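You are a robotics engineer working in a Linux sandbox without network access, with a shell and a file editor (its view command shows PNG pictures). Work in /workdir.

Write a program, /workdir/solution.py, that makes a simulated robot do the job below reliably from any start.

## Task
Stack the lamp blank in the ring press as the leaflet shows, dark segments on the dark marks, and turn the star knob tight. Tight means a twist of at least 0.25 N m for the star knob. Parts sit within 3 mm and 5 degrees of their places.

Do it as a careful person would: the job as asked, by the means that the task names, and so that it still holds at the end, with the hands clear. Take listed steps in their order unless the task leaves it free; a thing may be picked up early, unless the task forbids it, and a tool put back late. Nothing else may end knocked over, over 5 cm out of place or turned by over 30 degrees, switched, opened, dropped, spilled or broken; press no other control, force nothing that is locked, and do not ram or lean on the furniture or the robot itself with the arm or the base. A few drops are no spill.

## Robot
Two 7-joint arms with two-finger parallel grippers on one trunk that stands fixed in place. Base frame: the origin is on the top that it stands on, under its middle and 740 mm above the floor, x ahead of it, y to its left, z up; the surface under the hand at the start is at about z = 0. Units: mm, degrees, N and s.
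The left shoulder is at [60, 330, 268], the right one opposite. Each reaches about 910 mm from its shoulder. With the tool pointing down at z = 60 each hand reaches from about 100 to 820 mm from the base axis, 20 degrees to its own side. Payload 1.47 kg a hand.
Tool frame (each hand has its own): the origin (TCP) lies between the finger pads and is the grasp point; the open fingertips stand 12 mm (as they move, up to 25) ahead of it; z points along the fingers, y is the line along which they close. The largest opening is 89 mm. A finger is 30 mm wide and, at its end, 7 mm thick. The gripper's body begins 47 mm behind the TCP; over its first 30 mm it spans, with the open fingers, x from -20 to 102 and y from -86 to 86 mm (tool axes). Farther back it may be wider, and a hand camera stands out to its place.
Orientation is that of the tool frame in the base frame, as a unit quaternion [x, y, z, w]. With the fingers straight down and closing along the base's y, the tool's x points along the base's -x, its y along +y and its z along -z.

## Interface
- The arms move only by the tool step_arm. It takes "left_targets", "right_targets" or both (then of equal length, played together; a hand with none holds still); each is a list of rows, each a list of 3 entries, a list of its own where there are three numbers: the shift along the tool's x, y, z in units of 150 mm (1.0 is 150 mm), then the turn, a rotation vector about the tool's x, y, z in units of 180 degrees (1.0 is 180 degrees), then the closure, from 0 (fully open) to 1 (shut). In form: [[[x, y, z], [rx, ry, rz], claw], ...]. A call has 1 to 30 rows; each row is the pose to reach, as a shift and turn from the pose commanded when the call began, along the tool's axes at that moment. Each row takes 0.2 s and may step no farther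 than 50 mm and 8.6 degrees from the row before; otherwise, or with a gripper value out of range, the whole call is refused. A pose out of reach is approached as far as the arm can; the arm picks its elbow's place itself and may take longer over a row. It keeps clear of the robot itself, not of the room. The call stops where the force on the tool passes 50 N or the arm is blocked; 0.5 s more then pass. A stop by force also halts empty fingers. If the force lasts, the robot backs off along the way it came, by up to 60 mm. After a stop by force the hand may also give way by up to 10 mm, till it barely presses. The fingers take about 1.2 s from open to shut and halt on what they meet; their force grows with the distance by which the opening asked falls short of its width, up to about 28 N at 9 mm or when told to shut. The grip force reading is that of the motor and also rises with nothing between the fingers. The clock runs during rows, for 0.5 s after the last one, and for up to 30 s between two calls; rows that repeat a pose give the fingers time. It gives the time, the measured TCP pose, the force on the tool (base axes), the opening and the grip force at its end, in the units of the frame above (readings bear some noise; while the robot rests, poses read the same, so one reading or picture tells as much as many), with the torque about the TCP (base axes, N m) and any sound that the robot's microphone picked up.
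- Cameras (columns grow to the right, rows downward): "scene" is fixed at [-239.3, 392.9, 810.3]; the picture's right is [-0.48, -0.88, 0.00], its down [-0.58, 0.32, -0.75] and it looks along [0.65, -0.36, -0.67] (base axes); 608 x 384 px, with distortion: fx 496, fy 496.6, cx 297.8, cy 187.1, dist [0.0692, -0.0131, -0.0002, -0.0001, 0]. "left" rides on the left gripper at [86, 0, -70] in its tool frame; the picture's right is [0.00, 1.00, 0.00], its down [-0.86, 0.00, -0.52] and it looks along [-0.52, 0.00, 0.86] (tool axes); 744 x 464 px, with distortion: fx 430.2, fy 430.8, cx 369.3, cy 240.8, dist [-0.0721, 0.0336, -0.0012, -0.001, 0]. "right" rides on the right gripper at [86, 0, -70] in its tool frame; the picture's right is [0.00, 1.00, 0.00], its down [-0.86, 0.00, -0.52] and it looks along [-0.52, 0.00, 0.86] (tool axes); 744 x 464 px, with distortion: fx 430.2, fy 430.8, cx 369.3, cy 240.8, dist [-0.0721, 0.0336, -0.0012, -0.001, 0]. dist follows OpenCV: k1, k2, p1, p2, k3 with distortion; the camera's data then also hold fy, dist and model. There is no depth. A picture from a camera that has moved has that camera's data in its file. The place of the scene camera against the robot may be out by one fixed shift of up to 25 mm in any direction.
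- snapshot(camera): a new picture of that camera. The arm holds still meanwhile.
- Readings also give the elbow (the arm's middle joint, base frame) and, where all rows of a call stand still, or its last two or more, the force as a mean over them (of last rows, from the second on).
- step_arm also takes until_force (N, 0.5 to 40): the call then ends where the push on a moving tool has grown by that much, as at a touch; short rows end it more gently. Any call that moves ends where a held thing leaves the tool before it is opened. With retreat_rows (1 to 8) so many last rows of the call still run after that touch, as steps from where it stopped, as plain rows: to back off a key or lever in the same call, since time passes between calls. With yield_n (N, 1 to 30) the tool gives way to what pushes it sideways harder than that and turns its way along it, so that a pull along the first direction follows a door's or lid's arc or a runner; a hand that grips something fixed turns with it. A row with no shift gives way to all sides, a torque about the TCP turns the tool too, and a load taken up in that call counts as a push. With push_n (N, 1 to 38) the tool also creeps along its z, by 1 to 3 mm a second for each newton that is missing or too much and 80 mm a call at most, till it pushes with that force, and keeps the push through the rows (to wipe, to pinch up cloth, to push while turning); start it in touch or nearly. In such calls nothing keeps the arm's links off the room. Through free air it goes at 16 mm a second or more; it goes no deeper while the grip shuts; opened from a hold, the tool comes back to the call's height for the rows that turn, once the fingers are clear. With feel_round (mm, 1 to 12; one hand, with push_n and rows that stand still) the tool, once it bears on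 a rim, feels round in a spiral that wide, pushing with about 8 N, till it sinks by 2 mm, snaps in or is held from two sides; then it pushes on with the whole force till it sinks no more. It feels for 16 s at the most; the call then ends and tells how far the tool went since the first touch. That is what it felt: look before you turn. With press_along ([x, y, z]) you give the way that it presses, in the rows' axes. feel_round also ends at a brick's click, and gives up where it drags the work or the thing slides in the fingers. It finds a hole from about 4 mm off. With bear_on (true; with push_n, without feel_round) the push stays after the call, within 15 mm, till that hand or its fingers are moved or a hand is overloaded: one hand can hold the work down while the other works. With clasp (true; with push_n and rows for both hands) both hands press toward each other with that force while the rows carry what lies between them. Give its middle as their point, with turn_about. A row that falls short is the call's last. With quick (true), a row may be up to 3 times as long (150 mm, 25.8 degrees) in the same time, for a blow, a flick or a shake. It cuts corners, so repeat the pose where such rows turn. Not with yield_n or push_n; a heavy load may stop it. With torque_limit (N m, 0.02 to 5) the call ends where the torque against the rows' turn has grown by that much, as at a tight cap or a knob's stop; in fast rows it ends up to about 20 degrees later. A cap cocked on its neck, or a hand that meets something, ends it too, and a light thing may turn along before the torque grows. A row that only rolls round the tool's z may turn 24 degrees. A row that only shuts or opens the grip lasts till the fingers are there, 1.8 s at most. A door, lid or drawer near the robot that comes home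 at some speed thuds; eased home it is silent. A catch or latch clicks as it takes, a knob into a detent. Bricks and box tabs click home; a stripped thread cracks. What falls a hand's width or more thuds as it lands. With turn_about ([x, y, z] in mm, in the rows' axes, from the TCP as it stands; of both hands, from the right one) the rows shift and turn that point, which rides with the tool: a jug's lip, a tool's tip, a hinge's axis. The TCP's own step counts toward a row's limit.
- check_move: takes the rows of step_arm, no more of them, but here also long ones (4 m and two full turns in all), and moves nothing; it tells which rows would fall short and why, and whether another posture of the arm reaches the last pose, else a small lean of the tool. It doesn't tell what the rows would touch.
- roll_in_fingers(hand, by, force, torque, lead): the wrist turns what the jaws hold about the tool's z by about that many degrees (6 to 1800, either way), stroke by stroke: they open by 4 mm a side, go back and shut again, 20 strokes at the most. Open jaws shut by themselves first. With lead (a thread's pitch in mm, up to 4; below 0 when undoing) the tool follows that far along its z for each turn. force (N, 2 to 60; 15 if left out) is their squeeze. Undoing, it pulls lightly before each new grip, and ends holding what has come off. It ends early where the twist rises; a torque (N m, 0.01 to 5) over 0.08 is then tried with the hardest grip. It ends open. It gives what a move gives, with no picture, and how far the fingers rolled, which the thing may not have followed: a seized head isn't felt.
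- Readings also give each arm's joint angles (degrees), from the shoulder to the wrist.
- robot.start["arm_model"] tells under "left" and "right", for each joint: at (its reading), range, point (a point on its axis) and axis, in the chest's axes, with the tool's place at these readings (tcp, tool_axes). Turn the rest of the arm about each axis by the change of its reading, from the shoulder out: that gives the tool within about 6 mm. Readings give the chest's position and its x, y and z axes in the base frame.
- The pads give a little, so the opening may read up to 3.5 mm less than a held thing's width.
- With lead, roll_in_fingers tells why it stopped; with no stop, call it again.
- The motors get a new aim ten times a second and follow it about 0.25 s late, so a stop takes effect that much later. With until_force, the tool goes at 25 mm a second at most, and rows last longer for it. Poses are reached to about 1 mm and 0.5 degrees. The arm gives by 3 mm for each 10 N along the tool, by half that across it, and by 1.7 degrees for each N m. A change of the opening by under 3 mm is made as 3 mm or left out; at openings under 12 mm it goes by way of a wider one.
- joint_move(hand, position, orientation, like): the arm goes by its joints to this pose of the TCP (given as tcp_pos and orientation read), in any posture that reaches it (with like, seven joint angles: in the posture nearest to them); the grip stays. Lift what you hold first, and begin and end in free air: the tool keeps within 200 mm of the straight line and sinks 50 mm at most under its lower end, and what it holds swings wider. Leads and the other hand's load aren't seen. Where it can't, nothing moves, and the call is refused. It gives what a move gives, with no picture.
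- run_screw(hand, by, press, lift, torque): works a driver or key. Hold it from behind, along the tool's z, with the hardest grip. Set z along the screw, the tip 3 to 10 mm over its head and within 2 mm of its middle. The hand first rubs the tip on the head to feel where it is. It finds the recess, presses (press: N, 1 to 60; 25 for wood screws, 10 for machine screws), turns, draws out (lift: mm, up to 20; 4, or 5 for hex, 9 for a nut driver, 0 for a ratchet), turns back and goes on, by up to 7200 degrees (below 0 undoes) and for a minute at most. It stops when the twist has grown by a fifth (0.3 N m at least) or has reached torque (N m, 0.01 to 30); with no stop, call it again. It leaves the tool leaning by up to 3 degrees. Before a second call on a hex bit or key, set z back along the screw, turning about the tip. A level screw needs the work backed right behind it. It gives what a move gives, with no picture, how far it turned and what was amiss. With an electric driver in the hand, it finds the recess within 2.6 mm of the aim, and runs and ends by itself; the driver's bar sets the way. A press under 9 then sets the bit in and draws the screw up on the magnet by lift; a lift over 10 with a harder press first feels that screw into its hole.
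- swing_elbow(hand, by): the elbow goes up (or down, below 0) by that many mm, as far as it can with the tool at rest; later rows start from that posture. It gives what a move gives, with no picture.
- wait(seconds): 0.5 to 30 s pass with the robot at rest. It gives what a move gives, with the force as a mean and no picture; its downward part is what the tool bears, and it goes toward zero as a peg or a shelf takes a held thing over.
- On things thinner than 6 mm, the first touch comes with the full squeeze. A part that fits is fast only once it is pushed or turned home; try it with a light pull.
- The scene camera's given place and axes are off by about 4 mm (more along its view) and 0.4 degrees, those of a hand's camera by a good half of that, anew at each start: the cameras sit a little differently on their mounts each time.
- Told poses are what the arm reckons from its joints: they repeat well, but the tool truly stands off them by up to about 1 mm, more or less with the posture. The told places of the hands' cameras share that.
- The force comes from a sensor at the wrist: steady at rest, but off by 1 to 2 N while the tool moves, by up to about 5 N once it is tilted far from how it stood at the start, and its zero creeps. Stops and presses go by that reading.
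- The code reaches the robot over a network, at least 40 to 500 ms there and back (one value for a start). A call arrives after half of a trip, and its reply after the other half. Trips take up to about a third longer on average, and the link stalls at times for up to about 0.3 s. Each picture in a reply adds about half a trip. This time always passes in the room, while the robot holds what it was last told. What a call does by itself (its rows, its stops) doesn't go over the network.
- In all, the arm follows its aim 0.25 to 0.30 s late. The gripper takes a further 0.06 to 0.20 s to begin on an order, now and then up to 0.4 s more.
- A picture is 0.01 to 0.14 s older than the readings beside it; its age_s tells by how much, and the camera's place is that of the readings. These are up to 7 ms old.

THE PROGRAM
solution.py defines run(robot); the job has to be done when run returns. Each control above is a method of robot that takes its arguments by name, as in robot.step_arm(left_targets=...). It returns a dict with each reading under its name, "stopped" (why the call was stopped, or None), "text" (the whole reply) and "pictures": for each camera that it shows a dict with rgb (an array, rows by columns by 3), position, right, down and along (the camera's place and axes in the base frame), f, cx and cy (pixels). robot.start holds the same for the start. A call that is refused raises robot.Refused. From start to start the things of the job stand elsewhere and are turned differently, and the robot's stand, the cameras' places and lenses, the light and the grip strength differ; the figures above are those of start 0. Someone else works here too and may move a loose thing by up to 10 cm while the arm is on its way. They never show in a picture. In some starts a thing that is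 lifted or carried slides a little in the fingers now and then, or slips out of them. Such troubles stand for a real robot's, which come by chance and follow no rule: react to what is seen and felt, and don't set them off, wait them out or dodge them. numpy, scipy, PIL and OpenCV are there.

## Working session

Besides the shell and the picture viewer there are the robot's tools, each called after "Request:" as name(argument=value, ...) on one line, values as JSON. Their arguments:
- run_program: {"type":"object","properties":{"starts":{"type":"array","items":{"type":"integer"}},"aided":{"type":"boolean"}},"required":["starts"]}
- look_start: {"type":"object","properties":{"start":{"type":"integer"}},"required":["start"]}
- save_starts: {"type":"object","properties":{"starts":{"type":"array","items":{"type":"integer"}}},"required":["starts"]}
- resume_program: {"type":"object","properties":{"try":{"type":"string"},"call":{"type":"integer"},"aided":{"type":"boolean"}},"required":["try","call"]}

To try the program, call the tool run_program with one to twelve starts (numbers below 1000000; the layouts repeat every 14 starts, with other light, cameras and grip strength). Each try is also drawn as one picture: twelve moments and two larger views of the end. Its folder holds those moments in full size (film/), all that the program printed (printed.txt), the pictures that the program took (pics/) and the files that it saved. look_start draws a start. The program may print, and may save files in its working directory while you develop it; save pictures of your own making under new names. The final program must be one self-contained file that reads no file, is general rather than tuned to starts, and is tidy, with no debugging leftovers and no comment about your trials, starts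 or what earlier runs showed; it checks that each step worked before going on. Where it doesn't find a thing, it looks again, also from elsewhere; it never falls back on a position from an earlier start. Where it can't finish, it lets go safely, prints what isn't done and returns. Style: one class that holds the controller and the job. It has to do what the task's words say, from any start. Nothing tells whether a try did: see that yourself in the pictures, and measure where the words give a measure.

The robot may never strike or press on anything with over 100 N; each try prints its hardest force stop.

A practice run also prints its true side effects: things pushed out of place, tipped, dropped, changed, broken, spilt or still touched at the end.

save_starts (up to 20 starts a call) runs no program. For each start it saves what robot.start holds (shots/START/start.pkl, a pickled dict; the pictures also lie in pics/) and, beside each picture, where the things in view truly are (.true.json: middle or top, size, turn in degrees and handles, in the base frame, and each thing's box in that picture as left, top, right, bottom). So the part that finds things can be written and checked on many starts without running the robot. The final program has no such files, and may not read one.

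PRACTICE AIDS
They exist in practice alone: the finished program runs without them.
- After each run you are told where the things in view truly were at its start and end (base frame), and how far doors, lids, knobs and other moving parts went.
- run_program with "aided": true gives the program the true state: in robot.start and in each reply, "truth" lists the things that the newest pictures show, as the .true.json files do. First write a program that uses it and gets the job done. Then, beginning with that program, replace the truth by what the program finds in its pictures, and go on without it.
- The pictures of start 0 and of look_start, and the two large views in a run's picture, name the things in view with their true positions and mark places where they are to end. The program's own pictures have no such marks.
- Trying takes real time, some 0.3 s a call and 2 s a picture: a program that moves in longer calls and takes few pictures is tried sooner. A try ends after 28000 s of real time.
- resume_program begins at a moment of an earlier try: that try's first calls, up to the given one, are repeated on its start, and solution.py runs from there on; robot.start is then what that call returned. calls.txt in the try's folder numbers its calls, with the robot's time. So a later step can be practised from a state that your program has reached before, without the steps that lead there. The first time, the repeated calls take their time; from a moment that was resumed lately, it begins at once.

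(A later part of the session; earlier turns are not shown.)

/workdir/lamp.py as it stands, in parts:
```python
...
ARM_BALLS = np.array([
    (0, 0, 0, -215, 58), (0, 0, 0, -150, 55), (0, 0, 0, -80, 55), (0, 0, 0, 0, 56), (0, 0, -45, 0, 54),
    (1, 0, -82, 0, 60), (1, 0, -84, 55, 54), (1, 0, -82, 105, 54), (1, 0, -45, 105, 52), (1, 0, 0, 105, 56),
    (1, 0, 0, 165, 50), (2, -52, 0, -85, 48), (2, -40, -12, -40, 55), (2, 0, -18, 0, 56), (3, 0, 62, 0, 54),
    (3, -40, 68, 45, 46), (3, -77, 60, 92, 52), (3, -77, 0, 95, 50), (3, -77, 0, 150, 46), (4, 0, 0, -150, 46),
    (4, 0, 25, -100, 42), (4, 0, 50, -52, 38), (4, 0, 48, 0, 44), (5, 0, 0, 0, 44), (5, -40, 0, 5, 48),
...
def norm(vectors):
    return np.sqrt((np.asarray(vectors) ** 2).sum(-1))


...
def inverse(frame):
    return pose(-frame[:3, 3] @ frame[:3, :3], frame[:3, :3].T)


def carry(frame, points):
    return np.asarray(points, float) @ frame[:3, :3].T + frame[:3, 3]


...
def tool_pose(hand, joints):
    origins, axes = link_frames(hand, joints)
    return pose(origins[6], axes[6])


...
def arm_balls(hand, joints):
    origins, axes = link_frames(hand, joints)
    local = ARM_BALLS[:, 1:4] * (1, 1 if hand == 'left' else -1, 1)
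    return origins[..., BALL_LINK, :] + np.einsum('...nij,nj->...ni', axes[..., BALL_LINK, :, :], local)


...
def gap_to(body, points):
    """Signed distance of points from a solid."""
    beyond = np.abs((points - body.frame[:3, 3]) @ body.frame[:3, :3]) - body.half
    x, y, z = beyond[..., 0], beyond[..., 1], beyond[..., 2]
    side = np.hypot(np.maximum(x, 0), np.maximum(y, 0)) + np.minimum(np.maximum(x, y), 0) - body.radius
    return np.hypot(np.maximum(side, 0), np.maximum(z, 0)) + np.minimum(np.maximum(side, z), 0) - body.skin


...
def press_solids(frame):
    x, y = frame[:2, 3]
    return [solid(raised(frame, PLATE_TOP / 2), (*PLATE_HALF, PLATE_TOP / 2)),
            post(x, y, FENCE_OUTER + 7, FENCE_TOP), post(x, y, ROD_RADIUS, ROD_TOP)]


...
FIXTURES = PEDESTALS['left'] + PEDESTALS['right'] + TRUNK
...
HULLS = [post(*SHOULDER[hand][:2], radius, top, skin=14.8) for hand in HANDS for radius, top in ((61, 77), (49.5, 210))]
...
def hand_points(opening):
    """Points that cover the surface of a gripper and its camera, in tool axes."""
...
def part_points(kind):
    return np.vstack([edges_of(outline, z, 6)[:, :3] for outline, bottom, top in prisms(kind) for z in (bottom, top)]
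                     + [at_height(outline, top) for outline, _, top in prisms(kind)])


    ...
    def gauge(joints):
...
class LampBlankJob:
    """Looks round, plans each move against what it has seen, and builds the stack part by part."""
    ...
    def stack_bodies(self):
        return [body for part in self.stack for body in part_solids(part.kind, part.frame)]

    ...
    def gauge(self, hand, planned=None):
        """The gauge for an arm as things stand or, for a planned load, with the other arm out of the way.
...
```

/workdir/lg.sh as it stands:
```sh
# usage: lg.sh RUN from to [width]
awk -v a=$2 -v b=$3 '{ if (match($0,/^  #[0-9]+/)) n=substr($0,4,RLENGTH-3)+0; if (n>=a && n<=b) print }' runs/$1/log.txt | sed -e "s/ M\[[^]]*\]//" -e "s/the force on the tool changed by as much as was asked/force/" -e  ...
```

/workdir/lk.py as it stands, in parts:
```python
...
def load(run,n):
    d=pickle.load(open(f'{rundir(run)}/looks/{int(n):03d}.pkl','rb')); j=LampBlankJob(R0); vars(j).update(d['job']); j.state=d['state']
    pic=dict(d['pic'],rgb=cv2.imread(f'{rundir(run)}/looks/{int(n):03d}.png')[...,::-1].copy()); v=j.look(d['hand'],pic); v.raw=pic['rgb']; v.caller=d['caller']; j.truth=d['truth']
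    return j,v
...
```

```bash
cd /workdir; python3 ev.py 047 | cut -c1-220 | head -120; cat ev.py
```

```text
047_start124 s7#206 refused; s8#250 feel; s8#253 feel[-1.6,1.3,-3.8]; s9#274 feel; s11#312 feel[0.4,-1.3,-40.4]; s12#333 feel[-1.4,-1.6,-1.9]; s13#421 END stack 14 real 1013s
047_start125 s5#157 refused; s7#200 fetch; s13#361 fetch; s13#369 pick-FAIL; s13#369 search; s13#385 ex:star knob(806.4,64.7,0.4 y-105.2 t2.0) [39s]; s13#385 fetch; s13#393 slid(4,-2,2deg); s13#480 END stack 14 real 998s
047_start126 s0#28 slid(-3,1,-2deg); s3#94 fetch; s7#220 fetch; s8#279 slid(-2,3,-1deg); s11#349 SOUND:TOP stopped (left hand): the held thing left the tool stopped (left hand): the held thing left the tool; s11#349 trav
047_start127 s2#68 fetch; s3#125 fetch; s3#169 slid(-2,5,2deg); s4#197 refused; s4#200 refused; s6#247 fetch; s7#317 refused; s7#320 refused; s7#321 refused; s7#322 refused; s7#329 seat_segment-FAIL; s7#334 seat_segment-
047_start128 s3#89 fetch; s3#131 refused; s4#164 refused; s6#209 fetch; s7#256 search; s7#269 ex:pale(-185.6,-44.3,0.1 y111.0 t0.3) [16s]; s7#269 fetch; s8#337 slid(-1,4,-1deg); s8#348 feel[0.5,-0.1,-80.2]; s13#550 END s
047_start129 s0#53 pick-FAIL; s0#53 search; s0#56 ex:dark(607.9,312.6,0.5 y46.3 t1.4); s3#142 refused; s4#174 refused; s6#235 slid(-3,1,-4deg); s6#243 feel[-1.4,-1.1,-6.3]; s7#247 fetch; s8#302 slid(-1,3,-1deg); s8#311 f
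047_start130 s2#72 moved8.6:dark segment; s2#77 pick-FAIL; s2#77 search; s2#83 ex:dark(705.8,219.1,0.5 y-170.1 t1.0) [8s]; s3#106 fetch; s11#353 slid(-1,-1,3deg); s11#358 feel[-1.5,-0.6,-3.8]; s12#380 feel[-2.9,1.5,-21.7
047_start131 s0#15 near-15idx182; s2#80 refused; s3#110 refused; s7#208 fetch; s8#279 feel; s12#368 feel[-0.3,-1.7,-1.0]; s13#455 END stack 14 real 965s
047_start132 s3#100 fetch; s3#104 forget:dark segment; s3#104 forget:dark segment; s3#104 pick-FAIL; s3#104 search; s3#106 fetch; s7#267 refused; s7#270 refused; s9#337 refused; s13#505 END stack 14 real 1057s
047_start133 s0#33 feel[1.6,0.6,-0.4]; s1#49 refused; s3#86 fetch; s13#361 fetch; s13#370 slid(4,-4,-1deg); s13#457 END stack 14 real 1057s
047_start134 s3#96 fetch; s3#111 pick-FAIL; s3#111 search; s3#117 ex:dark(-72.7,420.5,0.7 y32.0 t1.2) [8s]; s3#117 fetch; s3#126 slid(-4,1,-1deg); s3#165 feel[-0.2,1.8,0.1]; s6#218 fetch; s6#257 refused; s7#271 fetch; s8
047_start135 s3#86 fetch; s5#174 pick-FAIL; s5#174 search; s5#176 ex:pale(277.2,29.0,0.2 y-123.5 t0.7); s5#185 SOUND:STOP stopped (right hand): the held thing left the tool stopped (right hand): the held thing left the t
"""notable events in logs: python3 ev.py 024 [024_start2 ...]"""
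import sys,glob,re,numpy as np
for pat in sys.argv[1:]:
  for d in sorted(glob.glob(f'/workdir/runs/{pat}*' if '_' not in pat else f'/workdir/runs/{pat}')):
    out=[]; st='-'; n=0
    for l in open(d+'/log.txt'):
        m=re.match(r'=== state (\d+) stack (\d+)',l)
        if m: st=m[2]
        m=re.match(r'  #(\d+)',l)
        if m: n=m[1]
        e=None
        if l.startswith('search'): e='search'
        elif 'feel_round' in l: e='feel'+(re.search(r'touch: (\[.*?\])',l)[1].replace(' ','') if 'touch: ' in l else '')
        elif re.match(r' (pick|seat_segment|thread_on|screw_on|leave_seated|tighten).*-> False',l): e=l.split('[')[0].split()[0]+'-FAIL'
        elif 'TRAVEL FAILED' in l: e='travel-FAIL'
        elif 'REFUSED' in l: e='refused'
        elif l.startswith(' forget'): e='forget:'+l[8:].split('(')[0]
        elif l.startswith('   NEAR'): e='near'+l.split()[1]+l.split()[2]
        elif 'leant' in l or 'blocked' in l: e='LEANT:'+l[l.index(' g'):][7:90].strip()
        elif 'sound' in l or 'thud' in l or 'left the' in l: e='SOUND:'+l[l.index(' g'):][7:110].strip()
        elif l.startswith(' fit_hold change'):
            if 'None' in l: e='hold?'
            else:
                v=np.array(l[l.index('[')+1:l.index(']')].split(),float)
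                if np.linalg.norm(v[:3])>3 or abs(v[4])>1: e='slid(%.0f,%.0f,%.0fdeg)'%(v[0],v[2],v[4])
        elif l.startswith('pick') and 'spotNone' not in l: e='fetch'
        elif l.startswith('  upd') and float(re.search(r' by ([\d.]+)',l)[1])>8: e='moved%s:%s'%(re.search(r' by ([\d.]+)',l)[1],l[6:].split('(')[0])
        elif l.startswith(' plan_transfer') and '-> None' in l: e='NOPLAN'
        elif l.startswith('CHAOS'): e='DROP'
        elif l.startswith(' examine'): e='ex:'+l[l.index('->')+3:].strip().replace(' segment','').replace(' ring','')
        elif l.startswith('Traceback'): e='CRASH'
        elif l.startswith('END'): e=l.strip()
        if e and not (out and out[-1].split(' ',1)[1][:4]==e[:4]=='near'): out.append(f's{st}#{n} {e}')
    print(d.split('/')[-1],'; '.join(out)[:1800])
```

```bash
cd /workdir; python3 ev.py 047_start126 047_start127 047_start129 047_start130 047_start134 047_start135 | sed 's/stopped ([a-z]* hand): the held thing left the tool//g' | cut -c1-1500
```

```text
047_start126 s0#28 slid(-3,1,-2deg); s3#94 fetch; s7#220 fetch; s8#279 slid(-2,3,-1deg); s11#349 SOUND:TOP  ; s11#349 travel-FAIL; s11#350 search; s11#357 ex:small(312.1,-98.4,0.4 y-6.2 t1.1); s13#419 feel[0.0,3.4,-3.3]; s13#481 END stack 14 real 1057s
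047_start127 s2#68 fetch; s3#125 fetch; s3#169 slid(-2,5,2deg); s4#197 refused; s4#200 refused; s6#247 fetch; s7#317 refused; s7#320 refused; s7#321 refused; s7#322 refused; s7#329 seat_segment-FAIL; s7#334 seat_segment-FAIL; s7#339 seat_segment-FAIL; s7#342 refused; s7#344 refused; s7#346 refused; s7#348 refused; s7#349 refused; s7#350 refused; s7#351 refused; s7#352 refused; s7#367 slid(-5,-5,-9deg); s8#425 refused; s8#428 refused; s13#563 near-23idx0; s13#627 END stack 14 real 1343s
047_start129 s0#53 pick-FAIL; s0#53 search; s0#56 ex:dark(607.9,312.6,0.5 y46.3 t1.4); s3#142 refused; s4#174 refused; s6#235 slid(-3,1,-4deg); s6#243 feel[-1.4,-1.1,-6.3]; s7#247 fetch; s8#302 slid(-1,3,-1deg); s8#311 feel[1.2,-1.1,-79.6]; s9#333 feel; s11#383 feel[-0.2,-0.6,-40.2]; s12#405 feel[-1.1,-1.4,-0.9]; s13#514 END stack 14 real 1121s
047_start130 s2#72 moved8.6:dark segment; s2#77 pick-FAIL; s2#77 search; s2#83 ex:dark(705.8,219.1,0.5 y-170.1 t1.0) [8s]; s3#106 fetch; s11#353 slid(-1,-1,3deg); s11#358 feel[-1.5,-0.6,-3.8]; s12#380 feel[-2.9,1.5,-21.7]; s13#384 fetch; s13#393 slid(5,-3,2deg); s13#488 END stack 14 real 1041s
047_start134 s3#96 fetch; s3#111 pick-FAIL; s3#111 search; s3#117 ex:dark(-72.7,420.5,0.7 y32.0 t1.2) [8s]; s3#117 fetch; s3#126 slid(-4,1,-1deg); s3#165 feel[-0.2,1.8,0.1]; s6#218 fetch; s6#257 refused; s7#271 fetch; s8#341 slid(-1,3,-0deg); s12#449 feel[-1.2,0.5,-20.7]; s13#479 feel[-1.5,0.4,-5.3]; s13#541 END stack 14 real 1149s
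047_start135 s3#86 fetch; s5#174 pick-FAIL; s5#174 search; s5#176 ex:pale(277.2,29.0,0.2 y-123.5 t0.7); s5#185 SOUND:STOP  stopped (right hand): the held thing left the t; s5#185 travel-FAIL; s5#186 search; s5#188 ex:pale(312.6,18.0,1.4 y-111.9 t2.8) [4s]; s5#195 SOUND:STOP stopped in row 5 (right hand): the held thing left the tool; s5#196 pick-FAIL; s5#196 search; s5#198 ex:pale(305.5,22.4,0.2 y-119.8 t0.4); s10#336 feel[0.7,0.3,-1.9]; s13#387 fetch; s13#491 END stack 14 real 1061s
```

```bash
cd /workdir; bash lg.sh 047_start127 300 385 230 | head -130
```

```text
  #300 t586 joint r  dq1 p[ 84.9 102.7  93.6] F[0.  0.  0.3] op47.9 g0.1  
  #301 t587 joint r  dq0 p[347.  113.2 107.7] F[0.3 0.2 0.1] op47.9 g0.1  
  #302 t588 joint r  dq1 p[551.1  18.5 224. ] F[ 0.1  0.4 -0.3] op47.9 g0.0  
  #303 t590 joint r  dq4 p[ 630.2 -125.9  388.5] F[ 0.2  0.1 -0.2] op47.9 g0.0  
  #304 t592 joint r  dq1 p[ 584.1 -272.3  535.2] F[ 0.2  0.1 -0.1] op47.9 g0.1  
  #305 t594 joint r  dq1 p[ 442.4 -393.6  625.5] F[ 0.3  0.2 -0.1] op47.9 g0.0  
  #306 t595 joint r  dq0 p[ 455.  -518.8  402.6] F[-0.1 -0.1 -0.4] op47.9 g0.1  
  #307 t598 joint r  dq1 p[ 364.5 -560.8  207.2] F[ 0.2  0.3 -0.1] op47.9 g0.0  
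  #308 t599 joint r  dq0 p[ 215.6 -552.9  113.3] F[0.3 0.  0.2] op47.9 g0.1  
  #309 t600 joint r  dq2 p[  85.2 -525.6  133.9] F[ 0.3 -0.4 -0.3] op47.9 g0.1  
  #310 t602 joint r  dq2 p[  44.3 -455.6  101.4] F[0.2 0.1 0.3] op47.9 g0.0  
  #311 look right by pick
  upd pale segment(39.7,-449.4,-0.0 y-135.4) by 1.7 true [40.0, -450.0, 13.0] yaw-135 tilt0
  #312 t603 step_ r 1  p[  44.5 -454.5   78.9] F[ 0.2 -0.2  0.1] op47.9 g0.0  
  #313 t606 step_ r 11 {uf6} p[  44.4 -453.9   38.3] F[0.4 0.  0.1] op47.9 g0.1  
  #314 t608 step_ r 1  p[  44.5 -454.1   38.3] F[0.2 0.  0.3] op29.9 g28.2  
  #315 t611 step_ r 6  p[  44.2 -455.2   99.5] F[ 0.2 -0.2 -0.3] op29.9 g28.2  
  #316 look right by check_hold
 fit_hold change [-0.5 -0.2 -0.5 -0.   0.   0. ] world (39.6,-450.9,61.3 y-135.3 t0.2) true [39.0, -450.0, 74.0] yaw-135 tilt0
 pick -> True [32s]
put_in() real699
  #317 joint_move REFUSED it found no way there; nothing moved
     from [  -2.9   53.   -77.2  143.8 -157.4  -64.   -63.6] to [  12.7   36.2  -66.1  143.5 -157.4  -72.6  -40.2] p [ 143.2 -389.4  120. ] slack 0 idx23 sink0
  #318 t614 joint r  dq1 p[  99.8 -427.5  103.8] F[ 0.2 -0.1 -0.4] op29.9 g27.8  
  #319 t615 joint r  dq2 p[ 144.7 -395.5  119.2] F[ -0.3 -13.9  -1.9] op31.0 g28.3  
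  #320 joint_move REFUSED it found no way there; nothing moved
     from [  12.9   34.7  -65.6  142.9 -158.7  -71.4  -38.5] to [  12.2   19.9  -40.8  148.7 -156.1  -64.4   -7.8] p [ 165.  -305.3  108.3] slack 2 idx43 sink0
  #321 joint_move REFUSED it found no way there; nothing moved
     from [  12.9   34.7  -65.6  142.9 -158.7  -71.4  -38.5] to [  12.5   27.3  -53.2  145.8 -157.4  -67.9  -23.1] p [ 158.3 -350.2  109.5] slack 2 idx23 sink0
  #322 joint_move REFUSED it found no way there; nothing moved
     from [  12.9   34.7  -65.6  142.9 -158.7  -71.4  -38.5] to [  12.7   31.   -59.4  144.4 -158.1  -69.6  -30.8] p [ 152.1 -372.9  113.1] slack 3 idx23 sink0
  #323 t617 joint r  dq1 p[ 150.8 -390.3  117.2] F[  0.2 -14.5   3.6] op31.0 g27.6  
  #324 t618 joint r  dq2 p[ 172.2 -316.1  108.3] F[ 0.4 -0.1 -0.2] op29.9 g28.2  
  #325 t620 joint r  dq0 p[ 156.  -236.7  136.3] F[ 0.3 -0.1 -0.1] op29.9 g27.9  
 carry_to[None] -> [(150.0,-234.4,98.0 y-135.0 t3.5) (150.0,-234.4,64.0 y-135.0 t3.5) (150.0,-234.4,26.0 y-135.0 t3.5) (152.1,-232.3,26.0 y-135.0 t3.5) (152.1,-232.3,18.0 y-135.0 t3.5)] [10s]
  #326 t621 step_ r 2  p[ 156.1 -238.1  101.9] F[ 0.3 -0.1 -0.2] op29.9 g28.0  
  #327 look right by check_hold
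 fit_hold change [ 0.2  0.1  0.2 -0.  -0.   0. ] world (149.9,-235.3,63.7 y-135.0 t3.5) true [154.0, -239.0, 77.0] yaw-134 tilt8
 sight_press[view] -> (195.1,-189.7,0.2 y-90.1)
  #328 t624 step_ r 1  p[ 156.6 -236.7   88. ] F[ 0.2 -0.2 -0.2] op29.9 g27.7  
  #329 t626 step_ r 4 {uf7} p[ 157.1 -236.2   80.3] F[ 0.1 -0.2 -0.2] op29.9 g28.4 STOP stopped in row 4: force 
 touch_down[right (156.8,-237.0,63.7 y131.5 t134.9) 3 10.80] -> 16.60
 seat_segment[(150.5,-234.2,26.2 y-135.1 t3.5) (152.7,-232.1,18.2 y-135.1 t3.5)] -> False [3s]
  #330 t627 step_ r 2  p[ 156.7 -236.3  101.7] F[ 0.1 -0.1 -0.7] op29.9 g28.1  
  #331 t628 step_ r 1  p[ 156.7 -237.8  103.2] F[ 0.3  0.1 -0.4] op29.9 g28.4  
  #332 look right by check_hold
 fit_hold change [-0.4 -0.1 -0.5 -0.  -0.   0. ] world (150.9,-235.3,65.0 y-135.0 t3.2) true [155.0, -238.0, 79.0] yaw-134 tilt10
 sight_press[view] -> (195.1,-189.7,0.3 y-90.0)
  #333 t630 step_ r 1  p[ 156.5 -236.2   87.6] F[ 0.1 -0.2 -0.2] op29.9 g28.2  
  #334 t632 step_ r 4 {uf7} p[ 156.8 -236.    78.9] F[ 0.2  0.  -0.1] op29.9 g28.2 STOP stopped in row 4: force 
 touch_down[right (156.3,-236.5,63.7 y131.5 t134.9) 3 10.80] -> 15.17
 seat_segment[(150.5,-234.2,26.3 y-135.0 t3.5) (152.6,-232.1,18.3 y-135.0 t3.5)] -> False [4s]
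  #335 t634 step_ r 3  p[ 156.1 -236.3  103.3] F[ 0.4 -0.2 -0.2] op29.9 g28.1  
  #336 t634 step_ r 1  p[ 155.9 -236.3  102.1] F[ 0.2 -0.2 -0.1] op29.9 g27.8  
  #337 look right by check_hold
 fit_hold change [-0.4  0.  -0.4 -0.  -0.   0. ] world (150.5,-234.2,64.0 y-135.0 t3.2) true [155.0, -237.0, 79.0] yaw-134 tilt12
 sight_press[view] -> (195.0,-189.7,0.2 y-90.0)
  #338 t637 step_ r 1  p[ 156.  -236.6   88.6] F[ 0.4  0.1 -0.4] op29.9 g27.4  
  #339 t639 step_ r 4 {uf7} p[ 155.5 -235.9   77.6] F[ 0.1 -0.1 -0.1] op29.9 g27.4 STOP stopped in row 4: force 
 touch_down[right (155.9,-236.1,63.6 y131.5 t134.9) 3 10.80] -> 13.98
 seat_segment[(150.5,-234.2,26.2 y-135.0 t3.5) (152.6,-232.1,18.2 y-135.0 t3.5)] -> False [4s]
  #340 t640 step_ r 3  p[ 155.7 -236.5  101.9] F[ 0.3 -0.3 -0.2] op29.9 g27.6  
  #341 t642 step_ r 2  p[ 155.8 -237.   136.8] F[ 0.2 -0.2 -0.1] op29.9 g27.6  
 put_in -> None [37s]
  #342 joint_move REFUSED it found no way there; nothing moved
     from [  56.7   17.6  -70.2  154.5 -145.9  -70.2    0.4] to [  47.    24.5  -65.3  157.1 -140.4  -67.5  -13.5] p [ 154.4 -240.6  108.2] slack -3 idx952 sink0
  #343 t644 joint r  dq1 p[ 155.2 -238.2  122.8] F[0.3 0.1 0. ] op29.9 g28.3  
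  #344 joint_move REFUSED it found no way there; nothing moved
     from [  52.6   22.   -68.7  155.9 -142.7  -69.5   -7.3] to [  47.    24.5  -65.3  157.1 -140.4  -67.5  -13.5] p [ 154.4 -240.6  108.2] slack -1 idx952 sink0
  #345 t645 joint r  dq2 p[ 154.6 -239.5  115.9] F[ 0.1  0.  -0.3] op29.9 g28.1  
  #346 joint_move REFUSED it found no way there; nothing moved
     from [  47.9   21.9  -64.9  156.3 -142.4  -67.7   -8.7] to [  47.    24.5  -65.3  157.1 -140.4  -67.5  -13.5] p [ 154.4 -240.6  108.2] slack 1 idx952 sink0
  #347 t647 joint r  dq2 p[ 153.7 -240.4  112.6] F[ 0.1  0.  -0.2] op29.9 g28.2  
  #348 joint_move REFUSED it found no way there; nothing moved
     from [  45.4   21.8  -62.9  156.5 -142.3  -66.8   -9.6] to [  47.    24.5  -65.3  157.1 -140.4  -67.5  -13.5] p [ 154.4 -240.6  108.2] slack 2 idx952 sink0
  #349 joint_move REFUSED it found no way there; nothing moved
     from [  45.4   21.8  -62.9  156.5 -142.3  -66.8   -9.6] to [  44.7   22.1  -62.2  157.  -143.   -65.7  -11.8] p [ 147.9 -243.3  108.2] slack 2 idx952 sink0
  #350 joint_move REFUSED it found no way there; nothing moved
     from [  45.4   21.8  -62.9  156.5 -142.3  -66.8   -9.6] to [  45.1   21.9  -62.5  156.8 -142.6  -66.3  -10.7] p [ 151.  -241.8  110.3] slack 2 idx952 sink0
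  #351 joint_move REFUSED it found no way there; nothing moved
     from [  45.4   21.8  -62.9  156.5 -142.3  -66.8   -9.6] to [  45.2   21.9  -62.7  156.6 -142.5  -66.5  -10.2] p [ 152.5 -241.   111.3] slack 2 idx952 sink0
  #352 joint_move REFUSED it found no way there; nothing moved
     from [  45.4   21.8  -62.9  156.5 -142.3  -66.8   -9.6] to [  45.3   21.8  -62.8  156.6 -142.4  -66.7   -9.9] p [ 153.2 -240.6  111.8] slack 2 idx952 sink0
  #353 t658 joint r  dq2 p[ 225.1 -324.8  108.2] F[ 0.1  0.  -0.2] op29.9 g26.9  
  #354 t659 joint r  dq1 p[ 306.3 -335.3   91.1] F[ 0.   0.  -0.5] op29.9 g27.9  
  #355 t661 joint r  dq1 p[ 417.7 -325.1  108. ] F[ 0.1 -0.1 -0.4] op29.9 g28.1  
  #356 t663 joint r  dq3 p[ 494.2 -250.   138.3] F[ 0.  -0.2 -0.3] op29.9 g28.0  
  #357 t664 joint r  dq1 p[ 519.9 -187.2  160. ] F[ 0.2 -0.2 -0.4] op29.9 g27.3  
  #358 t666 joint r  dq3 p[ 526.7 -133.3  206.2] F[1.  0.6 1.8] op29.9 g28.1  
  #359 t667 joint r  dq1 p[506.2 -75.1 129.7] F[ 0.3 -0.1 -0.3] op29.9 g27.8  
  #360 t669 joint r  dq2 p[497.    1.7 138.7] F[ 0.1  0.1 -0.3] op29.9 g27.7  
  #361 t670 joint r  dq2 p[469.5  74.4 133.2] F[ 0.2 -0.1 -0.1] op29.9 g27.8  
  #362 t672 joint r  dq1 p[403.2 129.3 108.2] F[ 0.3 -0.2 -0.3] op29.9 g28.2  
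  #363 t673 joint r  dq1 p[401.7 105.8 270.8] F[ 0.2  0.  -0.5] op29.9 g27.5  
  #364 t675 joint r  dq2 p[388.8 105.9 309.1] F[ 0.  -0.1 -0.3] op29.9 g27.9  
  #365 t676 joint r  dq1 p[320.8 100.6 222.9] F[ 0.   0.  -0.4] op29.9 g27.9  
  #366 t678 joint r  dq6 p[209.5  65.2  99.9] F[ 0.3 -0.1 -0.1] op29.9 g28.3  
 carry_to[(210.0,60.0,0.0 y0.0)] -> [(210.0,60.0,62.0 y-0.0) (210.0,60.0,0.0 y-0.0)] [50s]
  #367 look right by check_hold
 fit_hold change [-4.9  0.5 -5.   0.  -9.  -0. ] world (209.3,66.8,61.8 y0.1 t8.8) true [210.0, 65.0, 77.0] yaw0 tilt13
  #368 t683 step_ r 12 {uf8.0} p[209.6  65.4  54. ] F[ 0.  -0.1 -0.1] op29.9 g28.7  
  #369 t686 step_ r 23 {uf4.0} p[209.6  65.5  42.1] F[0.2 0.  0.8] op29.9 g27.9 STOP stopped in row 13: force 
 touch_down[right (209.5,65.2,42.6 y-90.1 t134.8)] -> -0.47 [7s]
  #370 t688 step_ r 1  p[209.7  65.5  42.1] F[ 0.2 -0.1  0.2] op42.1 g0.1  
  #371 t690 step_ r 5  p[209.3  64.8 100.4] F[ 0.3 -0.1  0.2] op42.1 g0.1  
=== state 371 stack 7 loose 7 unseen 331
 plan -> plan[left pale segment(209.5,67.0,0.0 y0.1) lean45 w30.0 play18 c205 spotNone]
pick(plan[left pale segment(209.5,67.0,0.0 y0.1) lean45 w30.0 play18 c205 spotNone]) real799
  #372 t693 step_ l 1  p[527.5 348.4 302.4] F[-0.2 -0.2 -0.3] op47.9 g0.2  
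  #373 t696 joint r  dq1 p[360.4  -6.5 226.9] F[ 0.  -0.1  0.2] op42.1 g0.0  
  #374 t697 joint r  dq2 p[ 450.1 -155.8  340. ] F[ 0.3  0.  -0.3] op42.1 g0.0  
  #375 t699 joint r  dq0 p[ 458.2 -345.8  412.1] F[0.2 0.  0.4] op42.1 g0.0  
  #376 t701 joint r  dq3 p[ 380.9 -531.9  434.8] F[ 0.1 -0.3  0.1] op42.1 g0.1  
  #377 t703 joint l  dq2 p[463.2 249.  179.1] F[-0.7  0.2  0. ] op47.9 g0.2  
  #378 t704 joint l  dq1 p[369.9 182.2 102.7] F[-0.2 -0.1 -0.3] op47.9 g0.0  
  #379 t706 joint l  dq0 p[283.2 127.7  81.7] F[-0.9  0.   0. ] op47.9 g0.0  
  #380 t708 joint l  dq1 p[209.5  60.3 100.7] F[ 0.1 -0.1 -0.4] op47.9 g0.0  
  #381 look left by pick
  upd shoulder disc(400.3,142.1,-0.0 y-0.6) by 6.0 true [399.0, 143.0, 18.0] yaw142 tilt0
  upd pale segment(210.8,64.7,-0.0 y-0.1) by 2.6 true [211.0, 65.0, 13.0] yaw0 tilt0
  #382 t709 step_ l 1  p[211.3  57.3  78.5] F[-0.5 -0.2 -0.4] op47.9 g0.1  
  #383 t712 step_ l 10 {uf6} p[210.7  57.8  39.1] F[-0.2 -0.1 -0.4] op47.9 g0.0  
  #384 t714 step_ l 1  p[210.5  57.8  38.2] F[ 0.  -0.2 -0.2] op29.9 g27.9  
  #385 t716 step_ l 6  p[211.2  58.3 101.2] F[-0.4  0.  -0.5] op29.9 g28.1  
```

```bash
cd /workdir; cat src/a_geo.py | sed -n 1,60p; grep -n "PEDESTALS\|^TRUNK\|^HULLS\|^FIXTURES\|^ARM_BALLS\|^BALL_LINK\|^BODY_BOXES" -A3 src/a_geo.py | head -80
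```

```text
"""Stacks the lamp blank in the ring press and turns the star knob tight.

Lengths are in mm, angles in degrees, forces in N; a pose is a 4 x 4 matrix in the base frame.
"""
from itertools import islice, product
from types import SimpleNamespace as Record

import cv2
import numpy as np
from scipy.spatial import ConvexHull
from scipy.spatial.transform import Rotation

# ---------------------------------------------------------------- the press and the parts

PLATE_HALF, PLATE_TOP, FENCE_TOP, ROD_RADIUS, ROD_TOP = (115.0, 105.0), 18.0, 25.3, 5.0, 160.5
HUB_APOTHEM, FENCE_INNER, FENCE_OUTER, SLOT_RADIUS = 44.0, 76.0, 88.0, 60.0
TAN_OCTANT = np.tan(np.pi / 8)
HOLE_RADIUS = 5.4

# Colours are ranges of brightness (the table's is 1), of yellowness and of the redness that goes beyond it.
DARK_WOOD, PALE_WOOD = ((0.08, 1.25), (0.02, 0.28), (0.022, 0.15)), ((0.6, 2.6), (0.05, 0.22), (-0.05, 0.022))
KINDS = {
    'dark segment': Record(width=30.0, height=26.0, colour=DARK_WOOD),
    'pale segment': Record(width=30.0, height=26.0, colour=PALE_WOOD),
    'shoulder disc': Record(width=53.0, height=36.0, colour=((0.1, 1.4), (0.09, 0.36), (0.03, 0.2))),
    'large ring': Record(width=58.0, height=20.0, colour=PALE_WOOD),
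    'middle ring': Record(width=50.0, height=20.0, colour=((0.2, 1.4), (0.0, 0.22), (0.16, 0.45))),
    'small ring': Record(width=42.0, height=20.0, colour=DARK_WOOD),
    'washer': Record(width=36.0, height=9.0, colour=((0.3, 3.0), (-0.08, 0.15), (-0.08, 0.07))),
    'star knob': Record(width=56.0, height=30.0, colour=((0.0, 1.2), (-0.06, 0.14), (-0.06, 0.07))),
}
ORDER = ['dark segment'] * 4 + ['pale segment'] * 4 + list(KINDS)[2:]
WOODEN = list(KINDS)[:6]
DISC_RADIUS, DISC_PLATE = 78.0, 16.0
KNOB_LOBE, KNOB_HUB, KNOB_NECK = (27.5, 25.7, 20.8, 18.7, 20.8, 25.7), 11.0, 15.0
THREAD_PITCH = 1.5
CARD_WIDTH, CARD_FACE, CARD_FOOT, CARD_FOLD = 420.0, 297.0, 193.0, 60.0

# ---------------------------------------------------------------- the robot

HANDS = ('left', 'right')
SHOULDER = {'left': np.array([60.0, 330.0, 268.0]), 'right': np.array([60.0, -330.0, 268.0])}
JOINT_SIGN = {'left': np.array([-1, 1, -1, 1, -1, 1, -1.0]), 'right': np.ones(7)}
JOINT_RANGE = np.array([[-175, 175], [-116, 118], [-175, 175], [-3, 181], [-175, 175], [-95, 178], [-175, 175.0]])
UPPER_ARM, FOREARM, HAND = np.array([52.5, 0, 293]), np.array([-77.5, 0, 342.5]), np.array([-76, 0, 246.8])
FULL_OPENING = 89.0
CAMERA_PLACE, CAMERA_AXIS = np.array([85.7, 0, -70.3]), np.array([-0.52, 0, 0.854])

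# Balls that cover the left arm: link, centre in the link's axes, radius. The right arm is its mirror image.
ARM_BALLS = np.array([
    (0, 0, 0, -215, 58), (0, 0, 0, -150, 55), (0, 0, 0, -80, 55), (0, 0, 0, 0, 56), (0, 0, -45, 0, 54),
    (1, 0, -82, 0, 60), (1, 0, -84, 55, 54), (1, 0, -82, 105, 54), (1, 0, -45, 105, 52), (1, 0, 0, 105, 56),
    (1, 0, 0, 165, 50), (2, -52, 0, -85, 48), (2, -40, -12, -40, 55), (2, 0, -18, 0, 56), (3, 0, 62, 0, 54),
    (3, -40, 68, 45, 46), (3, -77, 60, 92, 52), (3, -77, 0, 95, 50), (3, -77, 0, 150, 46), (4, 0, 0, -150, 46),
    (4, 0, 25, -100, 42), (4, 0, 50, -52, 38), (4, 0, 48, 0, 44), (5, 0, 0, 0, 44), (5, -40, 0, 5, 48),
    (5, -76, 0, 0, 50), (5, -76, 0, 50, 44), (5, -76, 0, 90, 42)], float)
BALL_LINK = ARM_BALLS[:, 0].astype(int)


# ---------------------------------------------------------------- geometry
50:ARM_BALLS = np.array([
51-    (0, 0, 0, -215, 58), (0, 0, 0, -150, 55), (0, 0, 0, -80, 55), (0, 0, 0, 0, 56), (0, 0, -45, 0, 54),
52-    (1, 0, -82, 0, 60), (1, 0, -84, 55, 54), (1, 0, -82, 105, 54), (1, 0, -45, 105, 52), (1, 0, 0, 105, 56),
53-    (1, 0, 0, 165, 50), (2, -52, 0, -85, 48), (2, -40, -12, -40, 55), (2, 0, -18, 0, 56), (3, 0, 62, 0, 54),
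--
57:BALL_LINK = ARM_BALLS[:, 0].astype(int)
58-
59-
60-# ---------------------------------------------------------------- geometry
--
262:BODY_BOXES = [((-20, -52, -80), (27, 52, -47)), ((-56, -30, -120), (-20, 30, -80)), ((-32, -50, -150), (36, 50, -80)),
263-              ((72, -14, -98), (106, 14, -68)), ((36, -12, -128), (76, 12, -92))]
264-
265-
--
322:TRUNK = [post(0, 0, 46, 48), solid(pose((-10, 0, 78)), (82, 31, 34)),
323-         solid(pose((-77.5, 0, 410), turn(1, -14.5)), (0, 0, 335), 23), solid(pose((-170, 0, 800)), (80, 80, 80))]
324:PEDESTALS = {hand: [post(*SHOULDER[hand][:2], 65, 14), post(*SHOULDER[hand][:2], 49, 210),
325-                    solid(flat_pose(*SHOULDER[hand][:2] - (70, 0), z=35), (30, 25, 25))] for hand in HANDS}
326:FIXTURES = PEDESTALS['left'] + PEDESTALS['right'] + TRUNK
327-# The robot keeps its hands 20 mm off a hull round each pedestal.
328:HULLS = [post(*SHOULDER[hand][:2], radius, top, skin=14.8) for hand in HANDS for radius, top in ((61, 77), (49.5, 210))]
```

```bash
cd /workdir; ls runs/047_start127 runs/047_start127/film; python3 - <<'EOF'
import glob,re,numpy as np
# all joint moves / slides in free air with notable force
for d in sorted(glob.glob('/workdir/runs/04[57]_*')+glob.glob('/workdir/runs/03[789]_*')):
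    for l in open(d+'/log.txt'):
        m=re.match(r'  #(\d+) t\d+ joint (.) .*?p\[(.*?)\] F\[(.*?)\]',l)
        if m:
            F=np.array(m[4].split(),float)
            if np.linalg.norm(F)>5: print(d.split('/')[-1],l.strip()[:140])
EOF
```

```text
runs/047_start127:
calls.txt
film
film.png
log.txt
looks
moves.txt
pics
printed.txt
solution.py
states

runs/047_start127/film:
00_0s.png
01_52s.png
02_86s.png
03_150s.png
04_207s.png
05_287s.png
06_399s.png
07_554s.png
08_726s.png
09_900s.png
10_1053s.png
11_1203s.png
037_start71 #43 t130 joint l  dq2 p[-123.7 -163.2  212.2] F[-4.5 -2.6 -1.6] M[ 10. -22.   2.] op48.1 g0.1
037_start71 #44 t131 joint l  dq9 p[-111.8 -147.9  393.7] F[-6.4 -3.5 -2.3] M[-6.  6.  3.] op48.1 g0.0
037_start71 #45 t133 joint l  dq2 p[  33.8 -240.1  580.7] F[-8.1 -2.4 -3.5] M[-45.  51.  61.] op48.1 g0.1
037_start71 #46 t135 joint l  dq1 p[ 226.1 -237.5  749.9] F[-8.  -0.6 -4.1] M[-59.  88.  93.] op48.1 g0.0
037_start71 #47 t136 joint l  dq1 p[ 256.  -390.5  532.3] F[-8.  -0.7 -4.2] M[-62.  42.  98.] op48.1 g0.1
037_start71 #48 t138 joint l  dq1 p[ 291.9 -450.1  320.7] F[-6.7 -0.4 -3.7] M[-50.   0.  81.] op48.1 g0.1
038_start92 #331 t583 joint l  dq2 p[181.2 293.8 120. ] F[ 5.6 -4.4 -1.7] M[-18.  14.  18.] op30.0 g28.2
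045_start114 #264 t515 joint r  dq1 p[ -55.4 -143.5  470.7] F[4.8 3.2 0.7] M[  5. -18.  10.] op47.9 g0.1
045_start114 #265 t518 joint r  dq73 p[  61.  -101.2  490.1] F[5.5 5.1 2.2] M[ 27. -64.  69.] op47.9 g0.0
045_start114 #266 t520 joint r  dq0 p[ 99.8 -20.5 341.3] F[3.8 3.1 1.3] M[ -6. -14.  38.] op47.9 g0.0
045_start120 #42 t89 joint l  dq4 p[562.4 534.3 303.7] F[-4.9 -0.6  1.8] M[  9. -25.  16.] op47.7 g0.1
045_start120 #102 t198 joint l  dq3 p[-164.   349.7  218.7] F[-5.2 -3.1  1.6] M[-38.   4. -88.] op48.0 g0.3
045_start120 #103 t199 joint l  dq1 p[-119.7  441.8  192.2] F[-6.6 -2.4  1.5] M[-13. -17. -68.] op48.0 g0.1
047_start127 #319 t615 joint r  dq2 p[ 144.7 -395.5  119.2] F[ -0.3 -13.9  -1.9] M[-44.  -1.  49.] op31.0 g28.3
047_start127 #323 t617 joint r  dq1 p[ 150.8 -390.3  117.2] F[  0.2 -14.5   3.6] M[-42.  17.  53.] op31.0 g27.6
```

```bash
cd /workdir; cat > t48.py <<'EOF'
import sys,json,pickle,glob,numpy as np
from lamp import *
np.set_printoptions(precision=1,suppress=True,linewidth=200)
run,n=sys.argv[1],int(sys.argv[2])
M={m[0]:m for m in map(json.loads,open(f'runs/{run}/moves.txt'))}
m=M[n]; h=m[1]; q=np.array(m[4]); print(m)
f=max(x for x in glob.glob(f'runs/{run}/looks/*.pkl') if int(x[-7:-4])<n)
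D=pickle.load(open(f,'rb')); j=LampBlankJob.__new__(LampBlankJob); vars(j).update(D['job']); j.state=D['state']
for name,q in (('like',np.array(m[3])),('got',q)):
    T=tool_pose(h,q); print(name,T[:3,3],'x',T[:3,0]*10,'y',T[:3,1]*10,'z',T[:3,2]*10)
    sets={'hand':carry(T,hand_points(j.held.width)),'load':carry(T@j.held.frame,part_points(j.held.kind))}
    for s,P in sets.items():
        for k,b in enumerate(FIXTURES+HULLS+j.stack_bodies()+press_solids(j.press)):
            g=gap_to(b,P)
            if g.min()<15: print('  ',s,'body',k,g.min().round(1),P[g.argmin()],'in tool',carry(inverse(T),P[g.argmin()]))
        C=arm_balls(h,q); g=norm(P[:,None]-C[:12])-ARM_BALLS[:12,4]
        a,b=np.unravel_index(g.argmin(),g.shape); print('  ',s,'own ball',b,g.min().round(1),P[a],'in tool',carry(inverse(T),P[a]))
    g=j.gauge(h)(q)[0]; print('  gauge',g.min(),g.argmin())
EOF
python3 t48.py 047_start127 319; python3 t48.py 047_start127 323; python3 t48.py 038_start92 331; bash lg.sh 038_start92 326 340 200
```

```text
[319, 'right', [3.9, 43.5, -70.5, 143.5, -158.2, -67.9, -50.6], [12.688700096455912, 36.249719482278344, -66.09352950743772, 143.5384570258859, -157.36816635898367, -72.60019830683098, -40.16320881293141], [12.9, 34.7, -65.6, 142.9, -158.7, -71.4, -38.5], 1.3000000000000682, [31.4, 12.7, -34.5, 89.9, -0.3, 94.0, -73.0]]
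like [ 143.2 -389.4  120. ] x [-5.6  4.2  7.2] y [6.8 7.3 1. ] z [-4.8  5.4 -6.9]
   hand body 13 9.0 [ 112.8 -380.8  112.3] in tool [ 15.  -15.   24.7]
   hand own ball 1 18.5 [ 112.8 -380.8  112.3] in tool [ 15.  -15.   24.7]
   load body 4 14.3 [ 105.8 -373.6  107.1] in tool [ 18.1 -15.   35.5]
   load body 12 -8.6 [ 112.  -369.1   81.7] in tool [ -1.7 -10.   52.4]
   load body 13 -1.0 [ 105.8 -373.6  107.1] in tool [ 18.1 -15.   35.5]
   load own ball 1 9.2 [ 105.8 -373.6  107.1] in tool [ 18.1 -15.   35.5]
  gauge 0.002849519196676198 47
got [ 144.4 -395.3  119.2] x [-5.7  4.2  7. ] y [6.6 7.5 0.9] z [-4.9  5.1 -7.1]
   hand body 13 14.5 [ 113.9 -387.6  111. ] in tool [ 15.  -15.   24.7]
   hand own ball 1 24.1 [ 113.9 -387.6  111. ] in tool [ 15.  -15.   24.7]
   load body 12 -4.6 [ 113.1 -376.7   80.1] in tool [ -1.7 -10.   52.4]
   load body 13 4.7 [ 106.8 -380.7  105.6] in tool [ 18.1 -15.   35.5]
   load own ball 1 15.1 [ 106.8 -380.7  105.6] in tool [ 18.1 -15.   35.5]
  gauge 4.8386645727799085 47
[323, 'right', [12.9, 34.7, -65.6, 142.9, -158.7, -71.4, -38.5], [12.810081478382159, 32.853129584370514, -62.49439311929945, 143.628418802295, -158.3810895991302, -70.52165696719129, -34.65625], [14.3, 33.4, -63.6, 142.6, -158.8, -70.8, -34.5], 1.7999999999999545, [31.4, 12.7, -34.5, 89.9, -0.3, 94.0, -73.0]]
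like [ 148.4 -384.2  115.8] x [-5.6  4.3  7.1] y [6.6 7.4 0.8] z [-4.9  5.1 -7. ]
   hand body 13 9.7 [ 113.2 -381.4  107.3] in tool [ 15.  -22.   24.7]
   hand own ball 1 19.7 [ 117.9 -376.2  107.9] in tool [ 15.  -15.   24.7]
   load body 12 -8.8 [ 116.9 -365.4   77. ] in tool [ -1.7 -10.   52.4]
   load body 13 -0.1 [ 110.8 -369.3  102.5] in tool [ 18.1 -15.   35.5]
   load own ball 1 11.1 [ 110.8 -369.3  102.5] in tool [ 18.1 -15.   35.5]
  gauge 3.4594496172056672 47
got [ 151.1 -390.3  117.1] x [-5.7  4.3  7. ] y [6.5 7.6 0.6] z [-5.   4.9 -7.1]
   hand own ball 1 25.9 [ 120.4 -383.1  109.1] in tool [ 15.  -15.   24.7]
   load body 12 -2.7 [ 119.1 -372.9   78. ] in tool [ -1.7 -10.   52.4]
   load body 13 6.3 [ 113.1 -376.5  103.6] in tool [ 18.1 -15.   35.5]
   load own ball 1 17.0 [ 113.1 -376.5  103.6] in tool [ 18.1 -15.   35.5]
  gauge 8.254503153572987 47
  #326 look left by check_hold
 fit_hold change [ 0.   0.4  5.6 -0.   7.6  0. ] world (270.5,-24.5,60.0 y-0.1 t7.3) true [270.0, -29.0, 76.0] yaw-1 tilt1
 pick -> True [25s]
put_in() real619
  #327 t578 joint l  dq1 p[268.3 -28.6 119.8] F[-0.4 -1.2 -0.5] op30.0 g27.6  
  #328 t579 joint l  dq1 p[286.7  70.4 110.9] F[-0.4 -1.4 -0.2] op30.0 g27.5  
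  #329 t581 joint l  dq1 p[284.5 152.3 119.8] F[ 0.2 -1.2 -0.9] op30.0 g27.9  
  #330 t582 joint l  dq1 p[237.2 264.7 119.6] F[ 1.1 -0.5 -1.6] op30.0 g27.5  
  #331 t583 joint l  dq2 p[181.2 293.8 120. ] F[ 5.6 -4.4 -1.7] op30.0 g28.2  
  #332 t584 joint l  dq3 p[161.6 272.6 148. ] F[ 1.   0.5 -2. ] op30.0 g28.0  
 carry_to[None] -> [(147.1,258.2,98.0 y135.0) (148.5,256.8,64.0 y135.0) (148.5,256.8,26.0 y135.0) (152.7,252.5,26.0 y135.0) (152.7,252.5,18.0 y135.0)] [9s]
  #333 t586 step_ l 2  p[163.2 271.4 113.6] F[ 1.   0.3 -1.7] op30.0 g27.8  
  #334 look left by check_hold
 fit_hold change [-2.2 -0.2 -3.1 -0.  -7.9  0. ] world (151.0,259.5,64.1 y134.8 t7.8) true [150.0, 258.0, 80.0] yaw135 tilt10
  #335 t588 step_ l 1  p[166.3 273.1 111.3] F[ 1.1  0.3 -1.8] op30.0 g27.8  
  #336 look left by check_hold
 fit_hold change [ 0.3 -0.1  0.3 -0.  -0.   0. ] world (149.2,256.1,64.7 y134.7 t0.1) true [150.0, 257.0, 80.0] yaw135 tilt2
 sight_press[view] -> (195.9,209.8,-0.1 y-90.0)
  #337 t590 step_ l 1  p[165.7 273.   96.9] F[ 1.4  0.3 -1.5] op30.0 g28.0  
  #338 t591 step_ l 4 {uf7} p[166.2 273.9  82.6] F[ 0.9  0.2 -2.1] op30.0 g27.7  
  #339 t594 step_ l 18 {uf3} p[166.4 273.9  70. ] F[ 1.4  0.4 -1.9] op30.0 g27.9 STOP stopped in row 13: force 
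 touch_down[left (166.3,273.5,71.9 y-135.0 t124.7) 3 10.80] -> -1.88 [4s]
  #340 t597 step_ l 8 {uf8} p[170.3 268.7  73. ] F[ 0.5  0.3 -2.3] op30.0 g27.8  Traceback (most recent call last):
  File "/workdir/t48.py", line 5, in <module>
    M={m[0]:m for m in map(json.loads,open(f'runs/{run}/moves.txt'))}
                                      ~~~~^^^^^^^^^^^^^^^^^^^^^^^^^
FileNotFoundError: [Errno 2] No such file or directory: 'runs/038_start92/moves.txt'
```

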